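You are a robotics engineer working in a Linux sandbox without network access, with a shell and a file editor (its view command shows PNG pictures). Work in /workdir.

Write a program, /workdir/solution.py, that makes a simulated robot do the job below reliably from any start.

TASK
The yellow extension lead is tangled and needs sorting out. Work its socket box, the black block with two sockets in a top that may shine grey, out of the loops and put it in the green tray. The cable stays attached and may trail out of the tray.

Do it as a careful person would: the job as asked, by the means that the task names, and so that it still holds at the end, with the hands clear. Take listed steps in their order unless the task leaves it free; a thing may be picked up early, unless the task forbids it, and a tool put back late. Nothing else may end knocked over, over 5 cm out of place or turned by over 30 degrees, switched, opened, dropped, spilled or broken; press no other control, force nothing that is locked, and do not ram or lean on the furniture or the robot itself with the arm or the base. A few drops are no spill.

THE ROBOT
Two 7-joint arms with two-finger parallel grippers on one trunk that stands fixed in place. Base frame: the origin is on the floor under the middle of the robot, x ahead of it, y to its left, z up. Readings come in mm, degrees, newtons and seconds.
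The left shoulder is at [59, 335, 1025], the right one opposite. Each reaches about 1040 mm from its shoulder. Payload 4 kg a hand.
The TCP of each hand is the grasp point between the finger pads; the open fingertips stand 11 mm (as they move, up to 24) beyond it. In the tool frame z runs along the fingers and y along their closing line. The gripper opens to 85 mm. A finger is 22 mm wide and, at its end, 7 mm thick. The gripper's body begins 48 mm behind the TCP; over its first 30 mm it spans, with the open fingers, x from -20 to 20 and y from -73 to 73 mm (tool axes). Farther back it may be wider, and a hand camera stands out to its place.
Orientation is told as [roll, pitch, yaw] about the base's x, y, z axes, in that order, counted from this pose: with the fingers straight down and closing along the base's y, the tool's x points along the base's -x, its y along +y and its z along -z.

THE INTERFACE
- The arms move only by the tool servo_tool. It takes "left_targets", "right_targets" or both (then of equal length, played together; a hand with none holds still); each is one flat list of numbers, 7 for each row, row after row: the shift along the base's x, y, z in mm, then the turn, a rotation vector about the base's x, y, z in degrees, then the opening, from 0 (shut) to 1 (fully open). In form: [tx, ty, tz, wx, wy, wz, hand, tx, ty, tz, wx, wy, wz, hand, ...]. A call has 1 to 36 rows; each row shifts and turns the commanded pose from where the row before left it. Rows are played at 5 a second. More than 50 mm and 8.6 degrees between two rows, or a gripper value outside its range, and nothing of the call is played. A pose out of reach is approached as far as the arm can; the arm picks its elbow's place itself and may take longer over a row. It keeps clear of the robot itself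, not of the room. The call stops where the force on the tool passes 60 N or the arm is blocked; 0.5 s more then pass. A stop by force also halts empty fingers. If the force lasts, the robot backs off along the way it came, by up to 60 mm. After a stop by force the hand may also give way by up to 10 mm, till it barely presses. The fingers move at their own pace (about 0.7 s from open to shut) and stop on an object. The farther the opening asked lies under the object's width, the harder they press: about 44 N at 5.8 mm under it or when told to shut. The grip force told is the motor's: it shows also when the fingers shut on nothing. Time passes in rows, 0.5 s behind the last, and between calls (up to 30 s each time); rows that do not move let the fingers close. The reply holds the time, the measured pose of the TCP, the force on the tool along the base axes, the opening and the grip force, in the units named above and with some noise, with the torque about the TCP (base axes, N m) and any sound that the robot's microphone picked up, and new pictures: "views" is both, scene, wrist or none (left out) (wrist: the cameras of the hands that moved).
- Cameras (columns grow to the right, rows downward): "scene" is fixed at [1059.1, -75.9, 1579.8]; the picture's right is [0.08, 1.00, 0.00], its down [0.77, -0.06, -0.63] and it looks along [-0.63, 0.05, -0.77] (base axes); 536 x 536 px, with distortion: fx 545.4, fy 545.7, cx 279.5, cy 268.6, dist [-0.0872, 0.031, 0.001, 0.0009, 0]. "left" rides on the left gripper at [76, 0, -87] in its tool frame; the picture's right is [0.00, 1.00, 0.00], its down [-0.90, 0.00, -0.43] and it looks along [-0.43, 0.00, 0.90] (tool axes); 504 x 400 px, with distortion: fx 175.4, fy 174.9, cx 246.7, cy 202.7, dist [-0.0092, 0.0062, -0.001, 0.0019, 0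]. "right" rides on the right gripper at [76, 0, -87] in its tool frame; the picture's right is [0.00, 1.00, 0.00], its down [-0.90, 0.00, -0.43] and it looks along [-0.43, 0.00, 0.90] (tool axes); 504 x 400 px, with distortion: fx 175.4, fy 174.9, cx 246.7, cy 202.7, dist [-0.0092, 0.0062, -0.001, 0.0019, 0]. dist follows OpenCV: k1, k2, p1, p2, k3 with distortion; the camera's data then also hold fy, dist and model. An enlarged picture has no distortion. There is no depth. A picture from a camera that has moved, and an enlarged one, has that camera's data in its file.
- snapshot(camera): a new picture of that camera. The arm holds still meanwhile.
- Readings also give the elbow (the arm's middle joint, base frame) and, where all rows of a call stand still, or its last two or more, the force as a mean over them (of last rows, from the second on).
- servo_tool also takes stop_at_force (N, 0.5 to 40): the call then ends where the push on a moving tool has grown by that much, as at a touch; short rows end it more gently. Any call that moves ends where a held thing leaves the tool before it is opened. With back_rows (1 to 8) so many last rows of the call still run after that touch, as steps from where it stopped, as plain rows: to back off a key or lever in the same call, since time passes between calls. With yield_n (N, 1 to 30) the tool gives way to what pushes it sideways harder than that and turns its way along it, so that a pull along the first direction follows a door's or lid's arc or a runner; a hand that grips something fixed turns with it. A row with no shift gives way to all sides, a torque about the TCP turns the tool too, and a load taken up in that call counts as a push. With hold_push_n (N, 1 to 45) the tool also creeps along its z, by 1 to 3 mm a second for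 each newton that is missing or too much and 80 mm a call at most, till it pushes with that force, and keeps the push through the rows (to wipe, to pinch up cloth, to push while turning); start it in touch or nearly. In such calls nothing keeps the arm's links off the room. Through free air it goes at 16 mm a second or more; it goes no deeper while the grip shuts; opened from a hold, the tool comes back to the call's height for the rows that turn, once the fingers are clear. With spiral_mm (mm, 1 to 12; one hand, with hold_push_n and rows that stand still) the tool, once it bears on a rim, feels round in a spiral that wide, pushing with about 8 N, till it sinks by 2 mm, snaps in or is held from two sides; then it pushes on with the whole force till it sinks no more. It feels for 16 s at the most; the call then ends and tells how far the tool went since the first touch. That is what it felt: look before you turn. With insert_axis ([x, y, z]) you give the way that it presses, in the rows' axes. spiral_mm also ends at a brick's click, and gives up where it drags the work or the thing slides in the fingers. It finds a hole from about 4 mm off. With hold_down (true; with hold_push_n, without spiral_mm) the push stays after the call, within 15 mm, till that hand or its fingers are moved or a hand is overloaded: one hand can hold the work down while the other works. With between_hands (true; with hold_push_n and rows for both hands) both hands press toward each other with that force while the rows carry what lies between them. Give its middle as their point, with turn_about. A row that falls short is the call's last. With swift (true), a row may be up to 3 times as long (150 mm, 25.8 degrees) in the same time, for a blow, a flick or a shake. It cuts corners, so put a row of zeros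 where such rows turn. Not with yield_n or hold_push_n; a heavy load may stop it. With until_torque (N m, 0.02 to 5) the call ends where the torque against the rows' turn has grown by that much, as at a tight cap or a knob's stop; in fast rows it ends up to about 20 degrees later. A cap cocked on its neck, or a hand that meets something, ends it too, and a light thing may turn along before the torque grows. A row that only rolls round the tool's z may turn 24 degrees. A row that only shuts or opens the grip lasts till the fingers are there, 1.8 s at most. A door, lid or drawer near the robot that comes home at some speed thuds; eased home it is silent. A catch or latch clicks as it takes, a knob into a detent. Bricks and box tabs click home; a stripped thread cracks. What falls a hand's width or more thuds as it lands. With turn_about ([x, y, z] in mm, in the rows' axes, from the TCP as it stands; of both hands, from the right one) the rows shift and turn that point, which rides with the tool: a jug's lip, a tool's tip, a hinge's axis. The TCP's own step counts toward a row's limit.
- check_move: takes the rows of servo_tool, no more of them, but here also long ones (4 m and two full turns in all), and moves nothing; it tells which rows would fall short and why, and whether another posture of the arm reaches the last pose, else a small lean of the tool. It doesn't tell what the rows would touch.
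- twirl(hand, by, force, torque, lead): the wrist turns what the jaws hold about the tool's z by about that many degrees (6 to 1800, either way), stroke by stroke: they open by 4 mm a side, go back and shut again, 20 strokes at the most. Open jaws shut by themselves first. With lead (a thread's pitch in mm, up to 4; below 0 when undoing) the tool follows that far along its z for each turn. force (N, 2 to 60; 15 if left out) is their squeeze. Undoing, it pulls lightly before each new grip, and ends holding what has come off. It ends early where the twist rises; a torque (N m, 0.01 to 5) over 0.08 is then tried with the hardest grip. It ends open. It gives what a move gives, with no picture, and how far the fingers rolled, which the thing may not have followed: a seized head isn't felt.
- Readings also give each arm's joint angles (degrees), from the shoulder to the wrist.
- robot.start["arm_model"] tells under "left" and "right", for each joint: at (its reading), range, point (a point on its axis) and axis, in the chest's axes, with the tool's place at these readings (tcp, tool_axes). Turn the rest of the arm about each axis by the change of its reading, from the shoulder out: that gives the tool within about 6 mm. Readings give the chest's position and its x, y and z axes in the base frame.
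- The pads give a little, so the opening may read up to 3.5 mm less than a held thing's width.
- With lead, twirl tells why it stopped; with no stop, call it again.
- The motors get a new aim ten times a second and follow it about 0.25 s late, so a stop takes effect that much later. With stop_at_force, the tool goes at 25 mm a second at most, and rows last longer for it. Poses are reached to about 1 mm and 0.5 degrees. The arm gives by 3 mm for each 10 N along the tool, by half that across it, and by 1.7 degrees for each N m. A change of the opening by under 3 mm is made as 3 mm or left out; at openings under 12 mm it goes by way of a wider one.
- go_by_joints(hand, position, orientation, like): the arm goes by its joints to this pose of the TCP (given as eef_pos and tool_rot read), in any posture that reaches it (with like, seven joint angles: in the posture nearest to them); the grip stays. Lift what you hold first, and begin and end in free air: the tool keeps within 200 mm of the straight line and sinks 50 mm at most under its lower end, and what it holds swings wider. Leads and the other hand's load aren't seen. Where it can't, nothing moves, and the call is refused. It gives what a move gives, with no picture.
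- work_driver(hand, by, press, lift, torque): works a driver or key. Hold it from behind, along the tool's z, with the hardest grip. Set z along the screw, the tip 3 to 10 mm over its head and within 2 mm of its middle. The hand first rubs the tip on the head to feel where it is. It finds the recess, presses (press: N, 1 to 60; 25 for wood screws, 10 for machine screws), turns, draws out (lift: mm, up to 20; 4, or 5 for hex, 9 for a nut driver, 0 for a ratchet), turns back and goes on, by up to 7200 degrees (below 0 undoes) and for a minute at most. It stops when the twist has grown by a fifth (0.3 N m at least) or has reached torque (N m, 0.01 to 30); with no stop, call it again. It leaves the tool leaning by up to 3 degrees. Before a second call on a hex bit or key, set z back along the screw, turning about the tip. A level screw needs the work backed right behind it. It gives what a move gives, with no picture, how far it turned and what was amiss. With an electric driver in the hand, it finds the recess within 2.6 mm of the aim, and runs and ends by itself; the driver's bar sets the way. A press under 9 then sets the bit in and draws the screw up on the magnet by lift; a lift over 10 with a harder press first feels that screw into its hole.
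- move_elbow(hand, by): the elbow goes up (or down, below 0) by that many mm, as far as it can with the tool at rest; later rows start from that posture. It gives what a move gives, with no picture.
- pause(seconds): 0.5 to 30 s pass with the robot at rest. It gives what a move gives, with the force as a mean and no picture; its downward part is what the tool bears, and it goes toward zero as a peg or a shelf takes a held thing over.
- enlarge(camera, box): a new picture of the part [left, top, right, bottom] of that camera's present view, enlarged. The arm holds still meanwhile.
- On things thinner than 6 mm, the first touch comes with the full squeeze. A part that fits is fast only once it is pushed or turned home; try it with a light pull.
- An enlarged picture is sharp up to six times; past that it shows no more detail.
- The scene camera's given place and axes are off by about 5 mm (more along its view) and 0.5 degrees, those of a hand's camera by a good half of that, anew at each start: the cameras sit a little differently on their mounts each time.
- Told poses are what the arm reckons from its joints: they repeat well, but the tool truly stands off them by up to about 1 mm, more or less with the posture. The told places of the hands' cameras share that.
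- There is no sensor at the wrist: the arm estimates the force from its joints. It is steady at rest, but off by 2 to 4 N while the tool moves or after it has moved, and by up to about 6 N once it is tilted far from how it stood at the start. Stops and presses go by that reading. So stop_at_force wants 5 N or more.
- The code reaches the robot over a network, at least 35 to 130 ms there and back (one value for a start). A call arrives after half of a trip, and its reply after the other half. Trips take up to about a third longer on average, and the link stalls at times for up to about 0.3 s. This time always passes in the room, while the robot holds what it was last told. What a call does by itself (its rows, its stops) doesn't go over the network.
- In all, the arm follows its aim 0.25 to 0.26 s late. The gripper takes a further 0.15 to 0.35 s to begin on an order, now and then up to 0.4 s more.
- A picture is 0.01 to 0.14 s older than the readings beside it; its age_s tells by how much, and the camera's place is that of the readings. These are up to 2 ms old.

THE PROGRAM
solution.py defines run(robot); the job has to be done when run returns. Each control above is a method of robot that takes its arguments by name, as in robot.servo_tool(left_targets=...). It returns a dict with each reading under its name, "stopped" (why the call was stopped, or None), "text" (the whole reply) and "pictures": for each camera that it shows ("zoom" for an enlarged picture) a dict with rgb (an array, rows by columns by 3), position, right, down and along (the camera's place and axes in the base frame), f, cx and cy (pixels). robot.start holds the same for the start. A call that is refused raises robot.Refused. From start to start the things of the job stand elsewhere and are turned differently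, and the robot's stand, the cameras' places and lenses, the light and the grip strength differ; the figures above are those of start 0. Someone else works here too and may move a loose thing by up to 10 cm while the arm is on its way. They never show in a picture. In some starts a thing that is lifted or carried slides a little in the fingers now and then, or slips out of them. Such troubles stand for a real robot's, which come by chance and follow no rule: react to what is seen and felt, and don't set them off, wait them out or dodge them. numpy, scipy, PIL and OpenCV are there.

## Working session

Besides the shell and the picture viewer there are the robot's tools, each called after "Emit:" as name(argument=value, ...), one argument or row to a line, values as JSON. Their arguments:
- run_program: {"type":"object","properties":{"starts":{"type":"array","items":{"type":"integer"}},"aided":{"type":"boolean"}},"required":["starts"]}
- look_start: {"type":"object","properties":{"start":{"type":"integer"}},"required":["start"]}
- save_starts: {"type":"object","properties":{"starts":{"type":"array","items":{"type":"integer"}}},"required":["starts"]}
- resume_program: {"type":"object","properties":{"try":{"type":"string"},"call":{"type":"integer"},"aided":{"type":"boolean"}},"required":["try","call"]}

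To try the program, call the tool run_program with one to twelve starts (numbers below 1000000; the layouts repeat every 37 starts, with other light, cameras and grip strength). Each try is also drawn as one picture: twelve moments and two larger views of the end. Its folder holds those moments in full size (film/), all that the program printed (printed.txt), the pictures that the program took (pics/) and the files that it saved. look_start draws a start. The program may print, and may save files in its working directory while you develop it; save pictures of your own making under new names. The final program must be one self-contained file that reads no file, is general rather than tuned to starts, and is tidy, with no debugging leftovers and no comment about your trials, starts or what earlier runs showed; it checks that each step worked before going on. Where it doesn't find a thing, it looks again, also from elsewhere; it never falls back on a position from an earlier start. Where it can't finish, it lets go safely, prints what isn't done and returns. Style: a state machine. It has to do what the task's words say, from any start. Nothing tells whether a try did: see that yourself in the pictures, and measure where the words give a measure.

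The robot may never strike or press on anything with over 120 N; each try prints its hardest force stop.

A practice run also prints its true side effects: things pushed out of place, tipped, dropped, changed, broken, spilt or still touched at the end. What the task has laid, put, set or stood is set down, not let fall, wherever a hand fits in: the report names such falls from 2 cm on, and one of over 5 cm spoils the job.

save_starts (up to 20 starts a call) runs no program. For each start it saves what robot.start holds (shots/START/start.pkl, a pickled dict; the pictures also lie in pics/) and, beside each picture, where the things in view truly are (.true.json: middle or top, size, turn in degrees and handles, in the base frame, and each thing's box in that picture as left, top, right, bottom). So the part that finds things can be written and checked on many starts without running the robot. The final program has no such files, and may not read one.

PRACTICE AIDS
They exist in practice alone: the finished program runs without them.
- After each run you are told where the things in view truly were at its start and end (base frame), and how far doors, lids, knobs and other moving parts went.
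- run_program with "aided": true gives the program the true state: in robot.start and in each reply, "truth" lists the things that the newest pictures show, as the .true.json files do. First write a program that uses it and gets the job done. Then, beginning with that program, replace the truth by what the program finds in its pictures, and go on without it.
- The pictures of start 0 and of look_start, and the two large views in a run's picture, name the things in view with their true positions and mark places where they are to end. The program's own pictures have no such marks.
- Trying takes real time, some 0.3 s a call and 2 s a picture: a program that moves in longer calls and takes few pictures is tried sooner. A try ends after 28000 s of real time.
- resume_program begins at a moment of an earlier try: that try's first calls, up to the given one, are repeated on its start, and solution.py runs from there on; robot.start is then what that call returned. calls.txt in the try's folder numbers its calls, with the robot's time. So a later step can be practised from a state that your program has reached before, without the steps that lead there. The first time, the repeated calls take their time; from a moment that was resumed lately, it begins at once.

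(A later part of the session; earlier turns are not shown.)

```bash
cd /workdir && cat mk.sh && ./mk.sh dev && wc -l src/*.py && cat src/d_job.py
```

```text
#!/bin/bash
# mk.sh dev | final
cd /workdir
if [ "$1" = final ]; then cat src/[a-d]_*.py | grep -v '#DEV' > solution.py; else cat src/[a-d]_*.py $2 src/z_harness.py > solution.py; fi
python -c "import ast;ast.parse(open('solution.py').read())"; wc -l solution.py
905 solution.py
  277 src/a_vision.py
   85 src/b_find.py
  153 src/c_arms.py
  342 src/d_job.py
   12 src/x_collect.py
    7 src/x_step.py
   21 src/x_unloop.py
   48 src/z_harness.py
  945 total


# ---------------------------------------------------------------- the job

class State(Enum):
    SURVEY = auto()
    MEASURE_TRAY = auto()
    INSPECT = auto()
    UNLOOP = auto()
    GRASP = auto()
    CARRY = auto()
    AIM = auto()
    SET_DOWN = auto()
    DONE = auto()
    GIVE_UP = auto()


MOST_VISITS = {State.SURVEY: 6, State.MEASURE_TRAY: 6, State.INSPECT: 25, State.UNLOOP: 6,
               State.GRASP: 9, State.CARRY: 12, State.AIM: 12, State.SET_DOWN: 8}
VANTAGES = ((-10, 480), (25, 420), (-25, 400))      # outward bearing and distance from a shoulder
BOX_LOOKS = ((-150, 40, 120), (-70, -60, 110), (-10, 45, 110))      # the TCP, from the thing
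TRAY_LOOKS = ((-110, -50, 190), (-70, 50, 190))
CARRY_HEIGHT = TRAY[2] + BOX[2] / 2 + 35            # of the box's middle over the table


class Job:
    def __init__(self, robot):
        self.robot = robot
        self.hands = [Hand(robot, "right"), Hand(robot, "left")]
        self.hand = self.hands[0]
        self.visits = Counter()
        self.tray = self.box = None
        self.sightings = []     # places where the box may be, still to be inspected
        self.strands = None     # what lies on the box
        self.tangle = None      # where the cable leads
        self.held = None        # the box's pose in the frame of the hand that holds it
        self.spot = None        # where the box is to be set down

    def run(self):
        state = State.SURVEY
        while state not in (State.DONE, State.GIVE_UP):
            self.visits[state] += 1
            print(state.name)
            if self.visits[state] > MOST_VISITS[state]:
                print("This step has been tried too often.")
                state = State.GIVE_UP
                continue
            try:
                state = getattr(self, state.name.lower())()
            except self.robot.Refused as refusal:
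                print("The robot refused a move:", refusal)
                state = State.GIVE_UP
        getattr(self, state.name.lower())()

    # -------- states

    def survey(self):
        """Sight the tray and the box from afar, from new places each time."""
        if self.visits[State.SURVEY] == 1:
            scene = self.robot.start["pictures"]["scene"]
        else:
            angle, distance = VANTAGES[(self.visits[State.SURVEY] - 2) % len(VANTAGES)]
            for hand in (self.hand, self.other_hand):
                facing = angle * hand.side
                hand.move(hand_pose(hand.shoulder + towards(facing) * distance, facing, 35),
                          opening=FULL_GAP, views="wrist")
            scene = self.robot.snapshot(camera="scene")["pictures"]["scene"]
        views = [View(scene)] + [hand.view() for hand in self.hands]
        ahead, span = (550, 0), 650
        guesses = search(views, "green patch", TRAY, np.arange(640, 900, 25), ahead, span)
        tray = find_tray(views, guesses[:4], height_doubt=15, least_score=0.2)
        if tray is None:
            return State.SURVEY
        self.tray, self.sightings = tray, []
        for guess in search(views, "grey", BOX, self.table + np.array([40, 60]), ahead, span):
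            new = all(np.linalg.norm(guess.pos - place) > 120 for place in self.sightings)
            if new and self.plan_looks(guess.pos, BOX_LOOKS):
                self.sightings.append(guess.pos)
        return State.MEASURE_TRAY if self.sightings else State.SURVEY

    def measure_tray(self):
        """Look at the tray from close by, which also tells the table's height."""
        self.hand = min(self.hands, key=lambda hand: hand.distance(self.tray.pos))
        views = self.look_closely(self.tray.pos, TRAY_LOOKS)
        if not (views and self.update_tray(views, height_doubt=12)):
            return State.SURVEY
        self.hand = min(self.hands, key=lambda hand: hand.distance(self.sightings[0]))
        self.other_hand.park()
        return State.INSPECT

    def inspect(self):
        """Look at the box from close by and decide what it needs."""
        place = self.sightings.pop(0)
        views = self.look_closely(place, BOX_LOOKS)
        self.box = find_box(views, place, self.table + np.arange(30, 81, 10)) if views else None
        if self.box is None:
            return State.INSPECT if self.sightings else State.SURVEY
        self.sightings = [self.box.pos]
        if np.linalg.norm((self.box.pos - place)[:2]) > 60:
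            return State.INSPECT
        if self.tangle is None:
            self.tangle = self.box.pos
        self.strands = strands_on(views, self.box)
        print("strands", len(self.strands), len(self.strands) and (self.strands.min(0), self.strands.max(0)))  #DEV
        if np.linalg.norm(self.box.pos - self.tray.pos) > 150:
            return State.UNLOOP if (self.strands[:, 0] < 55).sum() > 40 else State.GRASP
        for view in views:
            view.hide(self.box.at(corners(BOX + 4)))
        if not self.update_tray(views):
            return State.SURVEY
        return State.DONE if lies_in(self.box, self.tray) else State.GRASP

    def unloop(self):
        """Pinch the strands that lie on the box, lift them over its nose and lay them down there.

        They spring back, so they are drawn well past the nose, and the open
        hand backs away from them before it rises.
        """
        hand, box = self.hand, Pose.level(self.box.pos, self.box.heading)
        (u, v, z), facing, opening = pinch_place(self.strands)
        print("pinch", round(u), v, z, round(facing))  #DEV
        side, nose = np.sign(v), BOX[0] / 2

        def beside(along, out, up, facing=-side * 70):
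            return hand.eased(box @ hand_pose([along, v + side * out, z + up], facing, 0))

        if hand.move(beside(u, 0, 75, facing), beside(u, 0, 40, facing), opening=opening):
            hand.move(beside(u, 0, 4, facing), step=10, stop_at_force=10)
            hand.jaws(0)
        if hand.opening == 0 and 1.5 < hand.gap < 4 * CABLE:
            square = -side * 90
            hand.move(beside(u + 3, 0, 45, facing), beside(nose + 12, 0, 50, square),
                      beside(nose + 20, 0, 2, square), beside(nose + 58, -20, -9, square), step=12)
            hand.move(beside(nose + 22, 3, -12, square), beside(nose + 8, 15, -13), step=8)
            hand.jaws(FULL_GAP)
            hand.move(beside(nose - 2, 15, -7), beside(nose - 25, 15, 80), step=12)
        else:
            hand.jaws(opening)
            hand.move(beside(u, 0, 80, facing), step=12)
        return State.INSPECT

    def grasp(self):
        """Take the box by its long sides, in a way that also reaches the tray, and lift it."""
        choice = self.choose_grip()
        if choice is None:
            print("The socket box is out of reach.")
            return State.GIVE_UP
        hand, grip = choice
        if hand is not self.hand:
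            self.hand.park()
            self.hand = hand
        pose = self.box @ grip
        hand.move(hand.eased(pose.shifted(UP * 110)), pose.shifted(UP * 60), opening=FULL_GAP, views="wrist")
        box, score = fit([hand.view()], box_edges, self.box, [3, 3, 1.5, 1, 1, 2])
        print("recheck", (box.pos - self.box.pos).round(1), round(score, 2))  #DEV
        if score < 0.45 or np.linalg.norm(box.pos - self.box.pos) > 10:
            return State.INSPECT
        if hand.move(box @ grip, step=10, stop_at_force=10):
            hand.jaws(0)
        if not self.holding:
            self.let_go()
            return State.INSPECT
        self.held = grip.inverse()
        level = Pose.level(box.pos, box.heading)
        lifted = (level @ Pose.level([30, 0, 0], 0)).at_height(self.table + CARRY_HEIGHT + 15)
        self.move_box(level.shifted(UP * 35), lifted, step=10)
        return State.CARRY if self.holding else self.lost()

    def carry(self):
        """Bring the box, nose first, to just short of its place."""
        self.spot = self.tray_spot() or self.handover_spot()
        if self.spot is None:
            print("There is no place within reach to set the socket box down.")
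            return State.GIVE_UP
        height, box = self.table + CARRY_HEIGHT, self.hand.pose @ self.held
        short = towards(self.spot.heading) * 70 + towards(bearing(self.spot.pos - self.tangle)) * 60
        path = [self.spot.shifted(-short).at_height(height)]
        corner = self.bench_corner()
        if corner.local(box.pos)[0] < -150:
            halfway = Pose.level((box.pos + corner.pos) / 2, corner.heading)
            path[:0] = [halfway.at_height(box.pos[2]), corner.at_height(height)]
        self.move_box(*path, step=18, views="wrist")
        return State.AIM if self.holding else self.lost()

    def aim(self):
        """See how the box sits in the fingers and where the tray stands now."""
        view, before = self.held_view(), self.tray
        if not self.update_tray([view]) and lies_in(self.spot, before):
            scene = View(self.robot.snapshot(camera="scene")["pictures"]["scene"])
            self.update_tray([view, scene, self.other_hand.look()], least_score=0.2)
            return State.CARRY
        if np.linalg.norm(self.tray.pos - before.pos) > 35:
            print("The tray has moved.")
            return State.CARRY
        if lies_in(self.spot, before):
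            self.spot = min(self.tray_spots(), key=lambda spot: abs(wrap(spot.heading - self.spot.heading)))
        return State.SET_DOWN if self.can_put(self.spot, slack=9) else State.CARRY

    def set_down(self):
        """Lower the box until it is borne, and let go only if it has come all the way down."""
        touched = False
        if self.move_box(self.spot.shifted(UP * (TRAY[2] + 20)), step=15):
            self.move_box(self.spot.shifted(-UP * 15), step=5, stop_at_force=8, views="wrist")
            touched = bool(self.hand.stopped)
        if not self.holding:
            return self.lost()
        if touched:
            self.held_view()
        box = self.hand.pose @ self.held
        if touched and box.at(corners(BOX))[:, 2].min() < self.table + 20:
            self.let_go()
            self.sightings = [box.pos]
            return State.INSPECT
        self.move_box(Pose.level(box.pos, box.heading).at_height(self.table + CARRY_HEIGHT), step=15)
        return State.CARRY

    def done(self):
        self.hand.park()
        print("The socket box is out of the loops and lies in the tray.")

    def give_up(self):
        if self.holding:
            self.hand.move(self.hand.pose.at_height(self.table + 10), step=5, stop_at_force=8)
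        self.let_go()
        print("Not done: the socket box has not been seen to lie in the green tray.")

    # -------- helpers

    @property
    def other_hand(self):
        return self.hands[self.hand is self.hands[0]]

    @property
    def table(self):
        return self.tray.pos[2] - TRAY[2] / 2

    @property
    def holding(self):
        return self.hand.opening == 0 and abs(self.hand.gap - BOX[1]) < 3.6

    def plan_looks(self, place, offsets):
        """A hand, if possible the one at work, and poses from which it sees the place."""
        plans = []
        for hand, twist in itertools.product(self.hands, (0, -45, 45, -85, 85)):
            frame = Pose.level(place, bearing(place - hand.shoulder) + twist * hand.side)
            looks = [hand.eased(frame @ hand_pose(offset, 0, LOOK_LEAN)) for offset in offsets]
            if all(map(hand.reaches, looks)):
                slant = max(abs(look.tilt - LOOK_LEAN) for look in looks)
                plans.append((slant + abs(twist) / 8 + 25 * (hand is not self.hand), hand, looks))
        return cheapest(plans)

    def look_closely(self, place, offsets):
        self.hand, looks = self.plan_looks(place, offsets) or (self.hand, [])
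        if np.linalg.norm((self.other_hand.pose.pos - place)[:2]) < 350:
            self.other_hand.park()
        views = []
        for pose in looks:
            self.hand.move(pose, opening=FULL_GAP, views="wrist")
            views.append(self.hand.view())
        return views

    def update_tray(self, views, height_doubt=0, least_score=0.4):
        guesses = search(views, "green patch", TRAY, [self.table + TRAY[2]], self.tray.pos, 300)
        tray = find_tray(views, [self.tray] + guesses[:4], height_doubt, least_score)
        self.tray = tray or self.tray
        return tray is not None

    def tray_spots(self):
        """Poses of the box in the tray, those with the cable end toward the tangle first.

        The nose goes near a wall, which leaves the cable most room to rise over the rim.
        """
        spots = []
        for end, skew in itertools.product((0, 180), range(-18, 19, 6)):
            length = np.ptp(Pose.level([0, 0, 0], skew).at(corners(BOX))[:, 0])
            place = [(TRAY[0] - length) / 2 - TRAY_WALL - 10, 0, (BOX[2] - TRAY[2]) / 2 + TRAY_WALL]
            spots.append(self.tray @ Pose.level([0, 0, 0], end) @ Pose.level(place, skew))
        away = bearing(self.tray.pos - self.tangle)
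        return sorted(spots, key=lambda spot: abs(wrap(spot.heading - away)))

    def tray_spot(self):
        return next(filter(self.can_put, self.tray_spots()), None)

    def handover_spot(self):
        """A place on the table, short of the tray, from which the other hand can take over."""
        heading = bearing(self.tray.pos - self.bench_corner().pos)
        spots = [Pose.level(self.tray.pos - towards(heading) * short, heading + skew)
                 .at_height(self.table + BOX[2] / 2)
                 for short in (240, 290, 340) for skew in (0, -25, 25, -50, 50)]
        return next(filter(self.can_put, spots), None)

    def bench_corner(self):
        """The box follows the bench sideways up to here, so that it is not carried over the floor."""
        sideways = np.clip(self.tray.pos[1] - self.tangle[1], -290, 290)
        return Pose.level(self.tangle + [0, sideways, 0], np.sign(sideways) * 75)

    def can_put(self, spot, slack=3):
        return self.hand.reaches(spot @ self.held.inverse(), slack)

    def choose_grip(self):
        """A hand and its pose on the box; if possible one that can also put the box in the tray."""
        spots, choices = self.tray_spots(), []
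        for hand, facing, lean in itertools.product(self.hands, (0, 180), (35, 45, 20, 5)):
            grip = hand_pose(towards(facing) * -8 + UP * 4, facing, lean)
            if hand.reaches(self.box @ grip):
                sagged = hand_pose(grip.pos, facing, lean - 5)
                rank = next((i for i, spot in enumerate(spots) if hand.reaches(spot @ sagged)), 100)
                cost = rank + 20 * (hand is not self.hand) + abs(lean - 35) / 4 + facing / 20
                choices.append((cost, hand, grip))
        return cheapest(choices)

    def move_box(self, *poses, **options):
        return self.hand.move(*[self.hand.eased(pose @ self.held.inverse()) for pose in poses], **options)

    def held_view(self):
        """Measure the box's seat in the fingers; give the hand's view with the box left out."""
        view, expected = self.hand.view(), self.hand.pose @ self.held
        box = find_held_box(view, expected) or expected
        self.held = self.hand.pose.inverse() @ box
        view.hide(box.at(corners(BOX + 4)))
        return view

    def let_go(self):
        self.hand.jaws(FULL_GAP)
        pose = self.hand.pose
        self.hand.move(pose.shifted(UP * 70 - pose.rot[:, 2] * 40), step=15)

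    def lost(self):
        print("The socket box slipped out of the fingers.")
        box = self.hand.pose @ self.held
        self.sightings = [box.at_height(self.table + BOX[2]).pos]
        self.let_go()
        return State.INSPECT


def cheapest(options):
    """Of tuples that begin with a cost, the rest of the cheapest one, or None."""
    return min(options, key=lambda option: option[0])[1:] if options else None


def run(robot):
    Job(robot).run()
```

```bash
cd /workdir && cat src/a_vision.py src/c_arms.py
```

```text
"""Free the socket box of a tangled extension lead and set it down in the green tray.

The strands that lie across the box are pinched and lifted over its nose (the end
without the cable), so that only its own cable follows when it is carried away.
All lengths are in mm, all angles in degrees, all poses in the base frame.
"""
import itertools
from collections import Counter
from dataclasses import dataclass
from enum import Enum, auto

import cv2
import numpy as np
from scipy.spatial.transform import Rotation

BOX = np.array([142.0, 66.0, 40.0])     # its x runs from the cable end to the nose
BOX_BEVEL = 4.3                         # dark edge round the box's shining top
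BOX_MARKS = np.array(                   # dark slots and holes in the top: x, y, length, width
    [(x, y, 9.0, 3.2) for x in (-22, 34) for y in (-15, 15)]
    + [(-22, 0, 4.4, 4.4), (34, 0, 4.4, 4.4), (53.5, 0, 4.4, 14.0)]
    + [(x, y, 4.4, 4.4) for x in (-60, 54.5) for y in (-21, 21)])
TRAY = np.array([240.0, 150.0, 45.0])
TRAY_WALL = 5.0
TRAY_RIM = 4.0
CABLE = 7.0
UP = np.array([0.0, 0.0, 1.0])


# ---------------------------------------------------------------- geometry

def wrap(angle, period=360.0):
    return (angle + period / 2) % period - period / 2


def bearing(vector):
    return float(np.degrees(np.arctan2(vector[1], vector[0])))


def towards(angle):
    return np.array([np.cos(np.radians(angle)), np.sin(np.radians(angle)), 0.0])


def turn(rotvec):
    return Rotation.from_rotvec(rotvec, degrees=True).as_matrix()


def turn_between(start, end):
    return Rotation.from_matrix(end @ start.T).as_rotvec(degrees=True)


def corners(size):
    return np.array(list(itertools.product((-0.5, 0.5), repeat=3))) * size


@dataclass
class Pose:
    pos: np.ndarray
    rot: np.ndarray

    @staticmethod
    def level(pos, heading):
        return Pose(np.array(pos, float), turn(UP * heading))

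    @property
    def heading(self):
        return bearing(self.rot[:, 0])

    @property
    def tilt(self):
        return float(np.degrees(np.arccos(min(1.0, abs(self.rot[2, 2])))))

    def at(self, local):
        return np.asarray(local, float) @ self.rot.T + self.pos

    def local(self, points):
        return (points - self.pos) @ self.rot

    def shifted(self, shift):
        return Pose(self.pos + shift, self.rot)

    def at_height(self, z):
        return self.shifted(UP * (z - self.pos[2]))

    def inverse(self):
        return Pose(-self.pos @ self.rot, self.rot.T)

    def __matmul__(self, other):
        return Pose(self.at(other.pos), self.rot @ other.rot)


# ---------------------------------------------------------------- pictures

def ramp(values, low, high):
    return np.clip((values - low) / (high - low), 0.0, 1.0).astype(np.float32)


def filled(mask):
    """The convex hulls of a mask's larger patches."""
    mask = cv2.morphologyEx(mask.astype(np.uint8), cv2.MORPH_OPEN, np.ones((3, 3)))
    mask = cv2.morphologyEx(mask, cv2.MORPH_CLOSE, np.ones((7, 7)))
    hulls = np.zeros(mask.shape, np.float32)
    for patch in cv2.findContours(mask, cv2.RETR_EXTERNAL, cv2.CHAIN_APPROX_SIMPLE)[0]:
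        if cv2.contourArea(patch) > 150:
            cv2.fillConvexPoly(hulls, cv2.convexHull(patch), 1.0)
    return hulls


class View:
    """A picture with its camera, split into layers that do not depend on the colour cast."""

    def __init__(self, picture):
        self.eye = np.array(picture["position"], float)
        self.axes = np.array([picture[k] for k in ("right", "down", "along")], float)
        self.focal = np.array([picture["f"], picture.get("fy", picture["f"])])
        self.middle = np.array([picture["cx"], picture["cy"]])
        self.dist = picture.get("dist", np.zeros(5))
        rgb = np.asarray(picture["rgb"], np.float32)
        self.clear = np.ones(rgb.shape[:2], np.float32)
        logs = np.log(cv2.GaussianBlur(rgb, (0, 0), 1.0) + 12.0)
        bright = logs.mean(axis=2)
        lit = bright > np.percentile(bright, 40)
        red, green, blue = np.moveaxis(logs - self.wood_colour(logs[lit]), 2, 0)
        cool = blue - (red + green) / 2
        greenness = np.minimum(green - red, green - blue)
        self.layers = {
            "light": np.log(cv2.GaussianBlur(rgb.min(axis=2), (0, 0), 0.6) + 20.0),
            "green": cv2.morphologyEx(ramp(greenness, 0.02, 0.14), cv2.MORPH_CLOSE, np.ones((3, 3))),
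            "green patch": filled(greenness > 0.06),
            "grey": (ramp(cool, 0.02, 0.13) * ramp(cool, 0.32, 0.22)
                     * ramp(abs(green - red - 0.07), 0.13, 0.07) * ramp(blue, -0.8, -0.2)),
            "warm": red - blue,
        }

    @staticmethod
    def wood_colour(logs):
        """The commonest colour among the lit pixels, which serves as white."""
        tint = logs - logs.mean(axis=1, keepdims=True)
        usual = np.ones(len(logs), bool)
        for share in (60, 40, 25):
            off = np.linalg.norm(tint - np.median(tint[usual], axis=0), axis=1)
            usual = off <= np.percentile(off, share)
        return logs[usual].mean(axis=0)

    def project(self, points):
        seen = (points - self.eye) @ self.axes.T
        depth = np.maximum(seen[..., 2], 5.0)
        x, y = np.clip(seen[..., 0] / depth, -3, 3), np.clip(seen[..., 1] / depth, -3, 3)
        k1, k2, p1, p2, k3 = self.dist
        r2 = np.minimum(x * x + y * y, np.sum((self.middle / self.focal) ** 2) * 1.3)
        gain = 1 + r2 * (k1 + r2 * (k2 + r2 * k3))
        bent = np.stack([x * gain + 2 * p1 * x * y + p2 * (r2 + 2 * x * x),
                         y * gain + p1 * (r2 + 2 * y * y) + 2 * p2 * x * y], axis=-1)
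        return (bent * self.focal + self.middle).astype(np.float32)

    def hide(self, points):
        """Leave out what lies behind the convex body with these corners."""
        hull = cv2.convexHull(self.project(points).astype(np.int32))
        cv2.fillConvexPoly(self.clear, hull, 0.0)

    def sample(self, layer, points):
        """A layer's values at a two-dimensional array of points, and which of them are in sight."""
        pixels = self.project(points)
        return (cv2.remap(self.layers[layer], pixels, None, cv2.INTER_LINEAR),
                cv2.remap(self.clear, pixels, None, cv2.INTER_NEAREST))


def grid(xs, ys, z):
    x, y = np.meshgrid(xs, ys, indexing="ij")
    return np.stack([x, y, np.full(x.shape, float(z))], axis=-1)


def blend(views, layer, points, doubt=0.01):
    """A layer's mean over the views that have each point in sight."""
    values, clear = np.moveaxis([view.sample(layer, points) for view in views], 1, 0)
    return (values * clear).sum(axis=0) / (clear.sum(axis=0) + doubt)


def search(views, layer, size, heights, around, span):
    """Level poses, the likeliest first, at which a top of this size and colour stands out."""
    cell, border = 5.0, 18.0
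    steps = np.arange(-span, span + 1, cell)
    half = np.ceil((np.hypot(*size[:2]) / 2 + border) / cell)
    patch = grid(*[np.arange(-half, half + 1) * cell] * 2, 0)
    kernels = {}
    for heading in range(0, 180, 10):
        outside = (abs(patch @ turn(UP * heading)) - size / 2).max(axis=2)
        top, ring = outside < -2, (outside > 2) & (outside < border)
        kernels[heading] = (top / top.sum() - ring / ring.sum()).astype(np.float32)
    found = []
    for z in heights:
        plane = grid(around[0] + steps, around[1] + steps, z)
        plan = blend(views, layer, plane, doubt=0.5)
        for heading, kernel in kernels.items():
            match = cv2.filter2D(plan, -1, kernel, borderType=cv2.BORDER_REPLICATE)
            peaks = (match > 0.12) & (match == cv2.dilate(match, np.ones((21, 21))))
            found += [(score, point, heading) for score, point in zip(match[peaks], plane[peaks])]
    poses = []
    for _, point, heading in sorted(found, key=lambda item: -item[0]):
        if all(np.linalg.norm((point - pose.pos)[:2]) > 60 or abs(wrap(heading - pose.heading, 180)) > 45
               for pose in poses):
            poses.append(Pose.level(point - UP * size[2] / 2, heading))
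        if len(poses) == 6:
            break
    return poses


def outline(size, inset):
    """Points round the top of a block, and the outward direction at each."""
    points, outward = [], []
    for axis, sign in itertools.product((0, 1), (-1, 1)):
        normal, along = np.eye(3)[axis] * sign, np.eye(3)[1 - axis]
        for share in np.linspace(-0.42, 0.42, 14 + 8 * axis):
            points.append(normal * (size[axis] / 2 - inset) + UP * size[2] / 2
                          + along * share * (size[1 - axis] - 2 * inset))
            outward.append(normal)
    return np.array(points), np.array(outward)


def edge_step(view, layer, contrast, pos, rot, points, across):
    """For many poses: the summed fall of a layer across an outline, and the points in sight."""
    inner, clear_in = view.sample(layer, (points - across) @ rot.transpose(0, 2, 1) + pos[:, None])
    outer, clear_out = view.sample(layer, (points + across) @ rot.transpose(0, 2, 1) + pos[:, None])
    clear = clear_in * clear_out
    return np.array([(np.tanh((inner - outer) / contrast) * clear).sum(axis=1), clear.sum(axis=1)])


def box_edges(view, pos, rot, blur):
    points, outward = outline(BOX, BOX_BEVEL)
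    shine = edge_step(view, "light", 0.25, pos, rot, points, outward * min(blur, 3.0))
    if blur < 3.0:
        return shine
    colour = edge_step(view, "grey", 0.8, pos, rot, points, outward * blur)
    return (shine + colour) / 2


def mark_edges(view, pos, rot, blur):
    ways = np.array([(1, 0, 0), (-1, 0, 0), (0, 1, 0), (0, -1, 0)])
    points = np.concatenate([(x, y, BOX[2] / 2) + ways * (length, width, 0) / 2
                             for x, y, length, width in BOX_MARKS])
    return edge_step(view, "light", 0.3, pos, rot, points, np.tile(ways, (len(BOX_MARKS), 1)) * -1.5)


def tray_edges(view, pos, rot, blur):
    rim, outward = outline(TRAY, 0.0)
    eye = Pose(pos[0], rot[0]).local(view.eye)
    near = ((eye - rim) * outward).sum(axis=1) > 0
    border = rim - np.outer(near, UP * TRAY[2])     # the green of a near wall ends at its foot
    colour = edge_step(view, "green", 0.6, pos, rot, border, outward * blur * 1.5)
    if blur > 4.5 or np.linalg.norm(eye) > 350:
        return colour
    shine = edge_step(view, "light", 0.3, pos, rot, np.r_[rim, rim - outward * TRAY_RIM],
                      np.r_[outward, -outward] * TRAY_RIM / 2)
    return colour / 2 + shine / 4


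def fit(views, edges, guess, spread):
    """Refine a pose until its outline lies on the edges in the pictures.

    spread is the doubt in the guess: shifts along and turns about its own axes.
    Gives the pose and how well the outline in sight is borne out, from 0 to 1.
    """
    random = np.random.default_rng(0)
    spread = np.array(spread, float)
    mean, cover = np.zeros(6), np.eye(6)
    for blur in np.geomspace(9.0, 1.6, 18):
        trials = random.multivariate_normal(mean, cover, 300)
        trials[0] = mean
        pos, rot = guess.at(trials[:, :3] * spread[:3]), guess.rot @ turn(trials[:, 3:] * spread[3:])
        step, count = sum(edges(view, pos, rot, blur) for view in views)
        scores = step / (np.median(count) + 5) - 0.003 * (trials ** 2).sum(axis=1)
        best = trials[np.argsort(-scores)[:30]]
        moved = best - mean
        mean, cover = best.mean(axis=0), 0.75 * moved.T @ moved / len(best) + 0.25 * cover
    mean = mean * spread
    pose = guess @ Pose(mean[:3], turn(mean[3:]))
    step, count = sum(edges(view, pose.pos[None], pose.rot[None], 2.2) for view in views)
    return pose, float(step[0] / (count[0] + 5))


# ---------------------------------------------------------------- arms

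FULL_GAP = 85.0
WRIST_TO_TCP = 310.0
STRETCH = (300.0, 712.0)    # distances from shoulder to wrist at which an arm works well
LOOK_LEAN = 25.0            # at this lean a hand's camera looks straight down


def hand_pose(pos, facing, lean):
    """A hand with its camera toward `facing`, its fingers swung that way from straight down."""
    return Pose(np.array(pos, float), turn(UP * facing) @ turn([0, -lean, 0]) @ np.diag([1, -1, -1]))


def hand_shapes(gap):
    """Convex bodies, in the tool frame, that cover what a hand's camera sees of its gripper."""
    half, tip = gap / 2, 26 - gap * 0.14
    shapes = [[(x, y, z) for x, z in ((20, -48), (-20, -48), (38, -85)) for y in (-40, 40)]]
    for side in (-1, 1):
        shapes.append([(x, side * y, z) for x in (-12, 12) for y in (half - 1, half + 9)
                       for z in (-25, tip)])
        shapes.append([(x, side * y, z) for x in (-16, 20) for y, z in (
            (half, tip - 44), (half + 24, tip - 44), (55 + half / 2, -70), (70, -85), (15, -85))])
    return shapes


def camera_error(picture, tool):
    """How far, in the tool frame, a hand's camera sits from its told place, and how sure that is.

    Found from where it sees the open gripper's light pad edges and dark link holes.
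    """
    points, darkward = [], []
    for side in (-1, 1):
        for z in np.linspace(-24, 2, 4):
            points += [(11, side * 43.0, z), (11, side * 49.3, z)]
            darkward += [(0, -side * 2, 0), (0, side * 2, 0)]
        for hole in ((19.5, side * 29.3, -58.0), (19.5, side * 23.8, -64.5)):
            for way in np.array([(0, 1, 0), (0, -1, 0), (0, 0, 1), (0, 0, -1)]):
                points.append(hole + way * 1.6)
                darkward.append(-way)
    shifts = np.array(list(itertools.product(np.linspace(-10.5, 10.5, 29), repeat=3)))
    step, _ = edge_step(View(picture), "light", 0.4, tool.at(-shifts), tool.rot[None],
                        np.array(points), np.array(darkward))
    return shifts[step.argmax()], step.max() / len(points)


class Hand:
    """An arm with its gripper and camera."""

    def __init__(self, robot, name):
        self.robot, self.name = robot, name
        self.side = 1 if name == "left" else -1
        start = robot.start
        chest = Pose(np.array(start["chest position"]), np.array(start["chest axes"]).T)
        self.shoulder = chest.at(start["arm_model"][name]["point"][1])
        self.opening = FULL_GAP
        self.camera_error, self.camera_score = np.zeros(3), 0.48
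        self.read(start)

    def read(self, reply):
        angles = Rotation.from_euler("xyz", reply[self.name + "_tool_rot"], degrees=True)
        self.pose = Pose(np.array(reply[self.name + "_eef_pos"], float),
                         angles.as_matrix() @ np.diag([-1, 1, -1]))
        self.gap = reply[self.name + "_finger_gap"]
        self.force = np.array(reply[self.name + "_ft_force"])
        self.roll = -self.side * reply[self.name + "_joint angles"][6]
        self.stopped = reply["stopped"]
        self.pictures = reply.get("pictures", {})

    def view(self):
        """The hand's newest picture, with the camera's place put right and the gripper left out."""
        picture = self.pictures[self.name]
        if self.gap > FULL_GAP - 1 and self.camera_score < 0.7:
            error, score = camera_error(picture, self.pose)
            if score > self.camera_score:
                self.camera_error, self.camera_score = error, score
        view = View(picture)
        view.eye += self.pose.rot @ self.camera_error
        for shape in hand_shapes(self.gap):
            view.hide(self.pose.at(shape))
        return view

    def has_room(self, pose):
        """Whether the wrist is then at a good distance from its shoulder and clear of the other."""
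        wrist = pose.at([0, 0, -WRIST_TO_TCP])
        return (STRETCH[0] < np.linalg.norm(wrist - self.shoulder) < STRETCH[1]
                and np.linalg.norm(wrist[:2] - self.shoulder[:2] * [1, -1]) > 170)

    def twist(self, pose):
        """How far the camera is turned from facing outward; the last joint turns about as far."""
        return wrap(pose.heading - bearing(pose.pos - self.shoulder))

    def reaches(self, pose, slack=0.1):
        """Whether the arm gets to the pose, or to within so many degrees of it."""
        lean = np.linalg.norm(turn_between(pose.rot, self.eased(pose).rot))
        return self.has_room(self.eased(pose)) and lean < slack and abs(self.twist(pose)) < 120 + slack

    def eased(self, pose):
        """The pose, leaned toward or away from the shoulder as far as the arm's reach demands."""
        axis = towards(bearing(pose.pos - self.shoulder) - 90)
        leaned = (Pose(pose.pos, turn(axis * lean) @ pose.rot)
                  for lean in sorted(range(-24, 37, 2), key=abs))
        return next(filter(self.has_room, leaned), pose)

    def distance(self, place):
        return np.linalg.norm(place - self.shoulder)

    def rows(self, goals, step):
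        """Servo rows through the poses, turning the way round that the last joint allows."""
        rows, start, roll = [], self.pose, self.roll
        for goal in goals:
            swing = wrap(bearing(goal.pos - self.shoulder) - bearing(start.pos - self.shoulder))
            rough = self.twist(goal) - roll + swing
            spin = rough + wrap(goal.heading - start.heading - rough)
            tip = turn_between(start.rot, turn(-UP * spin) @ goal.rot)
            shift = goal.pos - start.pos
            count = int(max(np.linalg.norm(shift) / step, (abs(spin) + np.linalg.norm(tip)) / 8.4)) + 1
            rots = [turn(UP * spin * share) @ turn(tip * share) for share in np.linspace(0, 1, count + 1)]
            rows += [[*shift / count, *turn_between(before, after), self.opening / FULL_GAP]
                     for before, after in zip(rots, rots[1:])]
            start, roll = goal, self.twist(goal)
        return rows

    def play(self, rows, **options):
        options[self.name + "_targets"] = np.ravel(rows).tolist()
        self.read(self.robot.servo_tool(**options))

    def move(self, *goals, opening=None, step=45.0, **options):
        """Go through the poses with at most `step` mm to a row; tell whether the last was reached."""
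        if opening is not None:
            self.opening = opening
        rows = self.rows(goals, step)
        for first in range(0, len(rows), 36):
            self.play(rows[first:first + 36], **options)
            if self.stopped:
                return False
        return (np.linalg.norm(goals[-1].pos - self.pose.pos) < 6
                and np.linalg.norm(turn_between(self.pose.rot, goals[-1].rot)) < 4)

    def jaws(self, opening):
        self.opening = opening
        self.play([[0, 0, 0, 0, 0, 0, opening / FULL_GAP]] * 2)

    def look(self):
        self.pictures = self.robot.snapshot(camera=self.name)["pictures"]
        return self.view()

    def park(self):
        """Open the hand and swing it out to the side, at the height of its shoulder."""
        rest = hand_pose(self.shoulder + towards(50 * self.side) * 400, 50 * self.side, 0)
        if np.linalg.norm(rest.pos - self.pose.pos) > 20:
            self.move(rest, opening=FULL_GAP)
```

```bash
cd /workdir && cat src/b_find.py src/z_harness.py
```

```text
# ---------------------------------------------------------------- finding the things

def green_overlap(views, tray):
    """How well the green in sight at and round the tray fills just its opening, from 0 to 1."""
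    plane = grid(np.arange(-200, 201, 8), np.arange(-160, 161, 8), TRAY[2] / 2)
    inside = (abs(plane) <= TRAY / 2).all(axis=2)
    green, clear = np.moveaxis([view.sample("green patch", tray.at(plane)) for view in views], 1, 0)
    return (green * inside * clear).sum() / ((np.maximum(green, inside) * clear).sum() + 20)


def find_tray(views, guesses, height_doubt, least_score):
    fits = [fit(views, tray_edges, guess, [12, 12, height_doubt, 0, 0, 6]) for guess in guesses]
    scores = [score * green_overlap(views, tray) for tray, score in fits]
    print("tray", fits and (fits[np.argmax(scores)][0].pos.round(), round(fits[np.argmax(scores)][0].heading)), np.round(scores, 2))  #DEV
    return fits[np.argmax(scores)][0] if max(scores, default=0) > least_score else None


def slot_darkness(views, box):
    """How much darker the top is at its slots than where they would be with the ends swapped."""
    marks = np.c_[BOX_MARKS[:7, :2], np.full(7, BOX[2] / 2)][None]
    total = count = 0.0
    for view in views:
        slots, clear = view.sample("light", box.at(marks))
        swapped, also_clear = view.sample("light", box.at(marks * [-1, -1, 1]))
        total += ((swapped - slots) * clear * also_clear).sum()
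        count += (clear * also_clear).sum()
    return total / (count + 1)


def find_box(views, around, top_heights):
    for guess in search(views, "grey", BOX, top_heights, around, 220):
        box, score = fit(views, box_edges, guess, [6, 6, 8, 5, 5, 5])
        darkness = slot_darkness(views, box)
        print("box", box.pos.round(), round(box.heading), round(box.tilt), round(score, 2), round(darkness, 2))  #DEV
        if score > 0.5 and abs(darkness) > 0.15:
            return box if darkness > 0 else box @ Pose.level([0, 0, 0], 180)
    return None


def find_held_box(view, guess):
    """The pose of a box that may have slid or swung between the pads, from the marks in its top."""
    along, up, pitch = np.reshape(np.meshgrid(np.arange(-30, 31, 1.5), np.arange(-32, 7, 1.5),
                                              np.arange(-24, 25, 2.0)), (3, -1))
    pos = guess.at(np.c_[along, 0 * along, up])
    rot = guess.rot @ turn(np.outer(pitch, [0, 1, 0]))
    best = mark_edges(view, pos, rot, 0)[0].argmax()
    box, score = fit([view], mark_edges, Pose(pos[best], rot[best]), [0.7, 1, 1.5, 0, 1.5, 0.7])
    print("held", box.pos.round(), round(box.heading), round(box.tilt), round(score, 2))  #DEV
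    return box if score > 0.4 else None


def strands_on(views, box):
    """Points (along, across) of the box's top that have cable, bare or taped black, lying on them."""
    top = grid(np.arange(-64, 65), np.arange(-26, 27), (BOX[2] + CABLE) / 2)
    warm, light = (blend(views, layer, box.at(top)) for layer in ("warm", "light"))
    dark = (cv2.morphologyEx(light, cv2.MORPH_BLACKHAT, np.ones((21, 1))) > 0.35) & (light != 0)
    _, patch, stats, _ = cv2.connectedComponentsWithStats(dark.astype(np.uint8))
    taped = dark & (stats[patch, cv2.CC_STAT_WIDTH] > 30)
    bare = (warm > np.percentile(warm, 30) + 0.22) & (light != 0)
    cable = cv2.morphologyEx((bare | taped).astype(np.uint8), cv2.MORPH_OPEN, np.ones((3, 5)), borderValue=0)
    return top[cable > 0][:, :2]


def pinch_place(strands):
    """Where beside the box, in its frame, to pinch the strands; the hand's facing and opening."""
    across = np.unique(strands[:, 1])
    front = np.array([strands[strands[:, 1] == v, 0].max() for v in across]) - CABLE / 2
    side = -1.0 if np.polyfit(across, front, 1)[0] > 0 else 1.0  # where they lie farthest back
    near = side * across >= np.median(side * across)
    slope = np.clip(np.polyfit(across[near], front[near], 1)[0], -0.7, 0.7)
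    v, z = side * (BOX[1] / 2 + 20), BOX[2] / 2 + 1
    u = front[near].mean() + slope * (v - across[near].mean())
    if u < -55:     # behind the box the fingers have room to turn along the strands
        return (u - CABLE, v, z), bearing(-side * np.array([slope, 1.0])), 51
    return (u - 20, v, z), -side * 90, FULL_GAP


def lies_in(box, tray):
    """Whether the box is within the tray's walls, down on its floor, its middle under the rim."""
    points = tray.local(box.at(corners(BOX)))
    over_floor = points[:, 2].min() + TRAY[2] / 2 - TRAY_WALL
    return ((abs(points[:, :2]) < TRAY[:2] / 2 + 4).all() and over_floor < 12
            and points[:, 2].mean() < TRAY[2] / 2)


# ================= practice harness (never part of the final file)
import pickle as _pickle, time as _time


class _Spy:
    def __init__(self, robot):
        self._r, self.start, self.Refused = robot, robot.start, robot.Refused
        self.log, self.T = [("start", {}, robot.start)], {}
        self._note("start", {}, robot.start)

    def _note(self, name, kw, r):
        hands = [h for h in ("left", "right") if h + "_targets" in kw]
        for h in hands:
            print("   #%d t=%s" % (len(self.log) - 1, r["clock"]), h[0], *[np.round(r[h + k]).astype(int).tolist() for k in ("_eef_pos", "_tool_rot", "_ft_force")],
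                  r[h + "_finger_gap"], np.round(r[h + "_joint angles"]).astype(int).tolist(), (r["stopped"] or "")[:110])
        for l in r["text"].split("\n"):
            if "out of reach" in l or "sound" in l.lower() or "heard" in l: print("   !!", l[:200])
        for t in r.get("truth", []):
            o = self.T.get(t["name"])
            if ("box" in t["name"] or "tray" in t["name"]) and (o is None or any(o.get(k) != t.get(k) for k in ("centre", "yaw", "tilt"))):
                print("        T", t["name"][-4:], t["centre"], round(wrap(t.get("yaw") + 180)), t.get("tilt"))
            self.T[t["name"]] = t

    def __getattr__(self, name):
        def call(**kw):
            r = getattr(self._r, name)(**kw)
            self.log.append((name, kw, r))
            self._note(name, kw, r)
            return r
        return call


_run = run


def run(robot):
    import io, contextlib
    out = io.StringIO()
    try:
        with contextlib.redirect_stdout(out):
            spy = _Spy(robot)
            _run(spy)
    finally:
        open("full.txt", "w").write(out.getvalue())
        print(" ".join(l for l in out.getvalue().split("\n") if l[:1].isupper()), "| tilt", spy.T.get("black socket box", {}).get("tilt"), "| short:", out.getvalue().count("out of reach,"))
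        _pickle.dump(spy.log, open("log.pkl", "wb"))
```

Emit:
run_program(
  starts=[12,4,10,0,11,15,16,17],
  aided=true,
)

```text
start 12: the program ran to its end; ended at 103 s after 33 calls; force stops 0; side effects: none; picture: runs/022_start12/film.png
truly, at the start (base frame, mm): black socket box middle [733.0, -224.0, 754.0], turned -157.0 degrees; pale green tray middle [436.0, 145.0, 742.0], turned 11.0 degrees
truly, at the end (base frame, mm): black socket box middle [395.0, 141.0, 754.0], turned -18.0 degrees; pale green tray middle [420.0, 149.0, 742.0], turned 8.0 degrees
truly, parts that move: tool drawer slides from 0 (shut) to 260 (open) mm: 0 at the start, 0 to 0 on the way, 0 at the end
SURVEY MEASURE_TRAY INSPECT UNLOOP INSPECT GRASP CARRY AIM SET_DOWN CARRY AIM SET_DOWN INSPECT The socket box is out of the loops and lies in the tray. | tilt 172 | short: 0

start 4: the program ran to its end; ended at 153 s after 52 calls; force stops 0; side effects: none; picture: runs/022_start4/film.png
truly, at the start (base frame, mm): black socket box middle [733.0, -224.0, 754.0], turned -157.0 degrees; pale green tray middle [426.0, 379.0, 742.0], turned 125.0 degrees; long orange lead middle [772.0, -283.0, 730.0]; cream plug of the power strip middle [736.0, 465.0, 743.0], turned -139.0 degrees
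truly, at the end (base frame, mm): black socket box middle [335.0, 452.0, 756.0], turned -58.0 degrees; pale green tray middle [354.0, 435.0, 742.0], turned 150.0 degrees
truly, parts that move: tool drawer slides from 0 (shut) to 260 (open) mm: 0 at the start, 0 to 0 on the way, 0 at the end; tape drawer slides from 0 (shut) to 260 (open) mm: 0 at the start, 0 to 0 on the way, 0 at the end
SURVEY MEASURE_TRAY INSPECT UNLOOP INSPECT GRASP CARRY AIM SET_DOWN CARRY AIM The tray has moved. CARRY AIM SET_DOWN INSPECT GRASP CARRY AIM SET_DOWN CARRY AIM The tray has moved. CARRY AIM SET_DOWN INSPECT The socket box is out of the loops and lies in the tray. | tilt 170 | short: 0

start 10: the program ran to its end; ended at 89 s after 29 calls; force stops 0; side effects: none; picture: runs/022_start10/film.png
truly, at the start (base frame, mm): black socket box middle [733.0, -224.0, 754.0], turned -157.0 degrees; pale green tray middle [490.0, 167.0, 742.0], turned 148.0 degrees; tool drawer middle [453.0, 294.0, 606.0], slid to 0.0 (shut 0.0, open 260.0); cream plug of the power strip middle [736.0, 465.0, 743.0], turned -139.0 degrees
truly, at the end (base frame, mm): black socket box middle [470.0, 184.0, 756.0], turned -56.0 degrees; pale green tray middle [491.0, 166.0, 742.0], turned 148.0 degrees
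truly, parts that move: tool drawer slides from 0 (shut) to 260 (open) mm: 0 at the start, 0 to 0 on the way, 0 at the end
SURVEY MEASURE_TRAY INSPECT UNLOOP INSPECT GRASP CARRY AIM SET_DOWN INSPECT The socket box is out of the loops and lies in the tray. | tilt 170 | short: 0

start 0: the program ran to its end; ended at 108 s after 38 calls; force stops 0; side effects: none; picture: runs/022_start0/film.png
truly, at the start (base frame, mm): black socket box middle [683.0, -224.0, 754.0], turned -157.0 degrees; pale green tray middle [424.0, 194.0, 742.0], turned -148.0 degrees; cream plug of the power strip middle [686.0, 465.0, 743.0], turned -139.0 degrees; long orange lead middle [722.0, -283.0, 730.0]; white power strip middle [841.0, 217.0, 740.0], turned -82.0 degrees; grey and orange lead of the power strip middle [845.0, 282.0, 735.0]
truly, at the end (base frame, mm): black socket box middle [450.0, 210.0, 753.0], turned -133.0 degrees; pale green tray middle [424.0, 190.0, 742.0], turned -147.0 degrees
SURVEY MEASURE_TRAY INSPECT UNLOOP INSPECT GRASP The socket box slipped out of the fingers. INSPECT GRASP CARRY AIM SET_DOWN INSPECT The socket box is out of the loops and lies in the tray. | tilt 172 | short: 0

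start 11: the program ran to its end; ended at 96 s after 30 calls; force stops 0; side effects: none; picture: runs/022_start11/film.png
truly, at the start (base frame, mm): black socket box middle [733.0, -224.0, 754.0], turned -157.0 degrees; pale green tray middle [464.0, 358.0, 742.0], turned 172.0 degrees; cream plug of the power strip middle [736.0, 465.0, 743.0], turned -139.0 degrees; grey and orange lead of the power strip middle [895.0, 282.0, 735.0]; white power strip middle [891.0, 217.0, 740.0], turned -82.0 degrees
truly, at the end (base frame, mm): black socket box middle [493.0, 354.0, 756.0], turned -171.0 degrees; pale green tray middle [462.0, 355.0, 742.0], turned 173.0 degrees
SURVEY MEASURE_TRAY INSPECT UNLOOP INSPECT GRASP CARRY AIM SET_DOWN INSPECT The socket box is out of the loops and lies in the tray. | tilt 170 | short: 0

start 15: the program ran to its end; ended at 93 s after 29 calls; force stops 0; side effects: none; picture: runs/022_start15/film.png
truly, at the start (base frame, mm): black socket box middle [733.0, -224.0, 754.0], turned -157.0 degrees; pale green tray middle [431.0, 324.0, 742.0], turned 64.0 degrees; long orange lead middle [772.0, -283.0, 730.0]
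truly, at the end (base frame, mm): black socket box middle [443.0, 351.0, 755.0], turned -101.0 degrees; pale green tray middle [432.0, 321.0, 742.0], turned 65.0 degrees
truly, parts that move: tool drawer slides from 0 (shut) to 260 (open) mm: 0 at the start, 0 to 0 on the way, 0 at the end
SURVEY MEASURE_TRAY INSPECT UNLOOP INSPECT GRASP CARRY AIM SET_DOWN INSPECT The socket box is out of the loops and lies in the tray. | tilt 171 | short: 0

start 16: the program ran to its end; ended at 90 s after 29 calls; force stops 0; side effects: none; picture: runs/022_start16/film.png
truly, at the start (base frame, mm): black socket box middle [733.0, -224.0, 754.0], turned -157.0 degrees; pale green tray middle [525.0, 136.0, 742.0], turned 137.0 degrees; tool drawer middle [453.0, 294.0, 606.0], slid to 0.0 (shut 0.0, open 260.0); long orange lead middle [772.0, -283.0, 730.0]
truly, at the end (base frame, mm): black socket box middle [506.0, 152.0, 756.0], turned -64.0 degrees; pale green tray middle [527.0, 136.0, 742.0], turned 137.0 degrees
truly, parts that move: tool drawer slides from 0 (shut) to 260 (open) mm: 0 at the start, 0 to 0 on the way, 0 at the end
SURVEY MEASURE_TRAY INSPECT UNLOOP INSPECT GRASP CARRY AIM SET_DOWN INSPECT The socket box is out of the loops and lies in the tray. | tilt 170 | short: 0

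start 17: the program ran to its end; ended at 92 s after 29 calls; force stops 0; side effects: none; picture: runs/022_start17/film.png
truly, at the start (base frame, mm): black socket box middle [733.0, -224.0, 754.0], turned -157.0 degrees; pale green tray middle [473.0, 129.0, 742.0], turned -49.0 degrees; long orange lead middle [772.0, -283.0, 730.0]; tool drawer middle [453.0, 294.0, 606.0], slid to 0.0 (shut 0.0, open 260.0); white power strip middle [891.0, 217.0, 740.0], turned -82.0 degrees; cream plug of the power strip middle [736.0, 465.0, 743.0], turned -139.0 degrees
truly, at the end (base frame, mm): black socket box middle [451.0, 159.0, 754.0], turned -59.0 degrees; pale green tray middle [475.0, 128.0, 742.0], turned -49.0 degrees
truly, parts that move: tool drawer slides from 0 (shut) to 260 (open) mm: 0 at the start, 0 to 0 on the way, 0 at the end
SURVEY MEASURE_TRAY INSPECT UNLOOP INSPECT GRASP CARRY AIM SET_DOWN INSPECT The socket box is out of the loops and lies in the tray. | tilt 171 | short: 0
```

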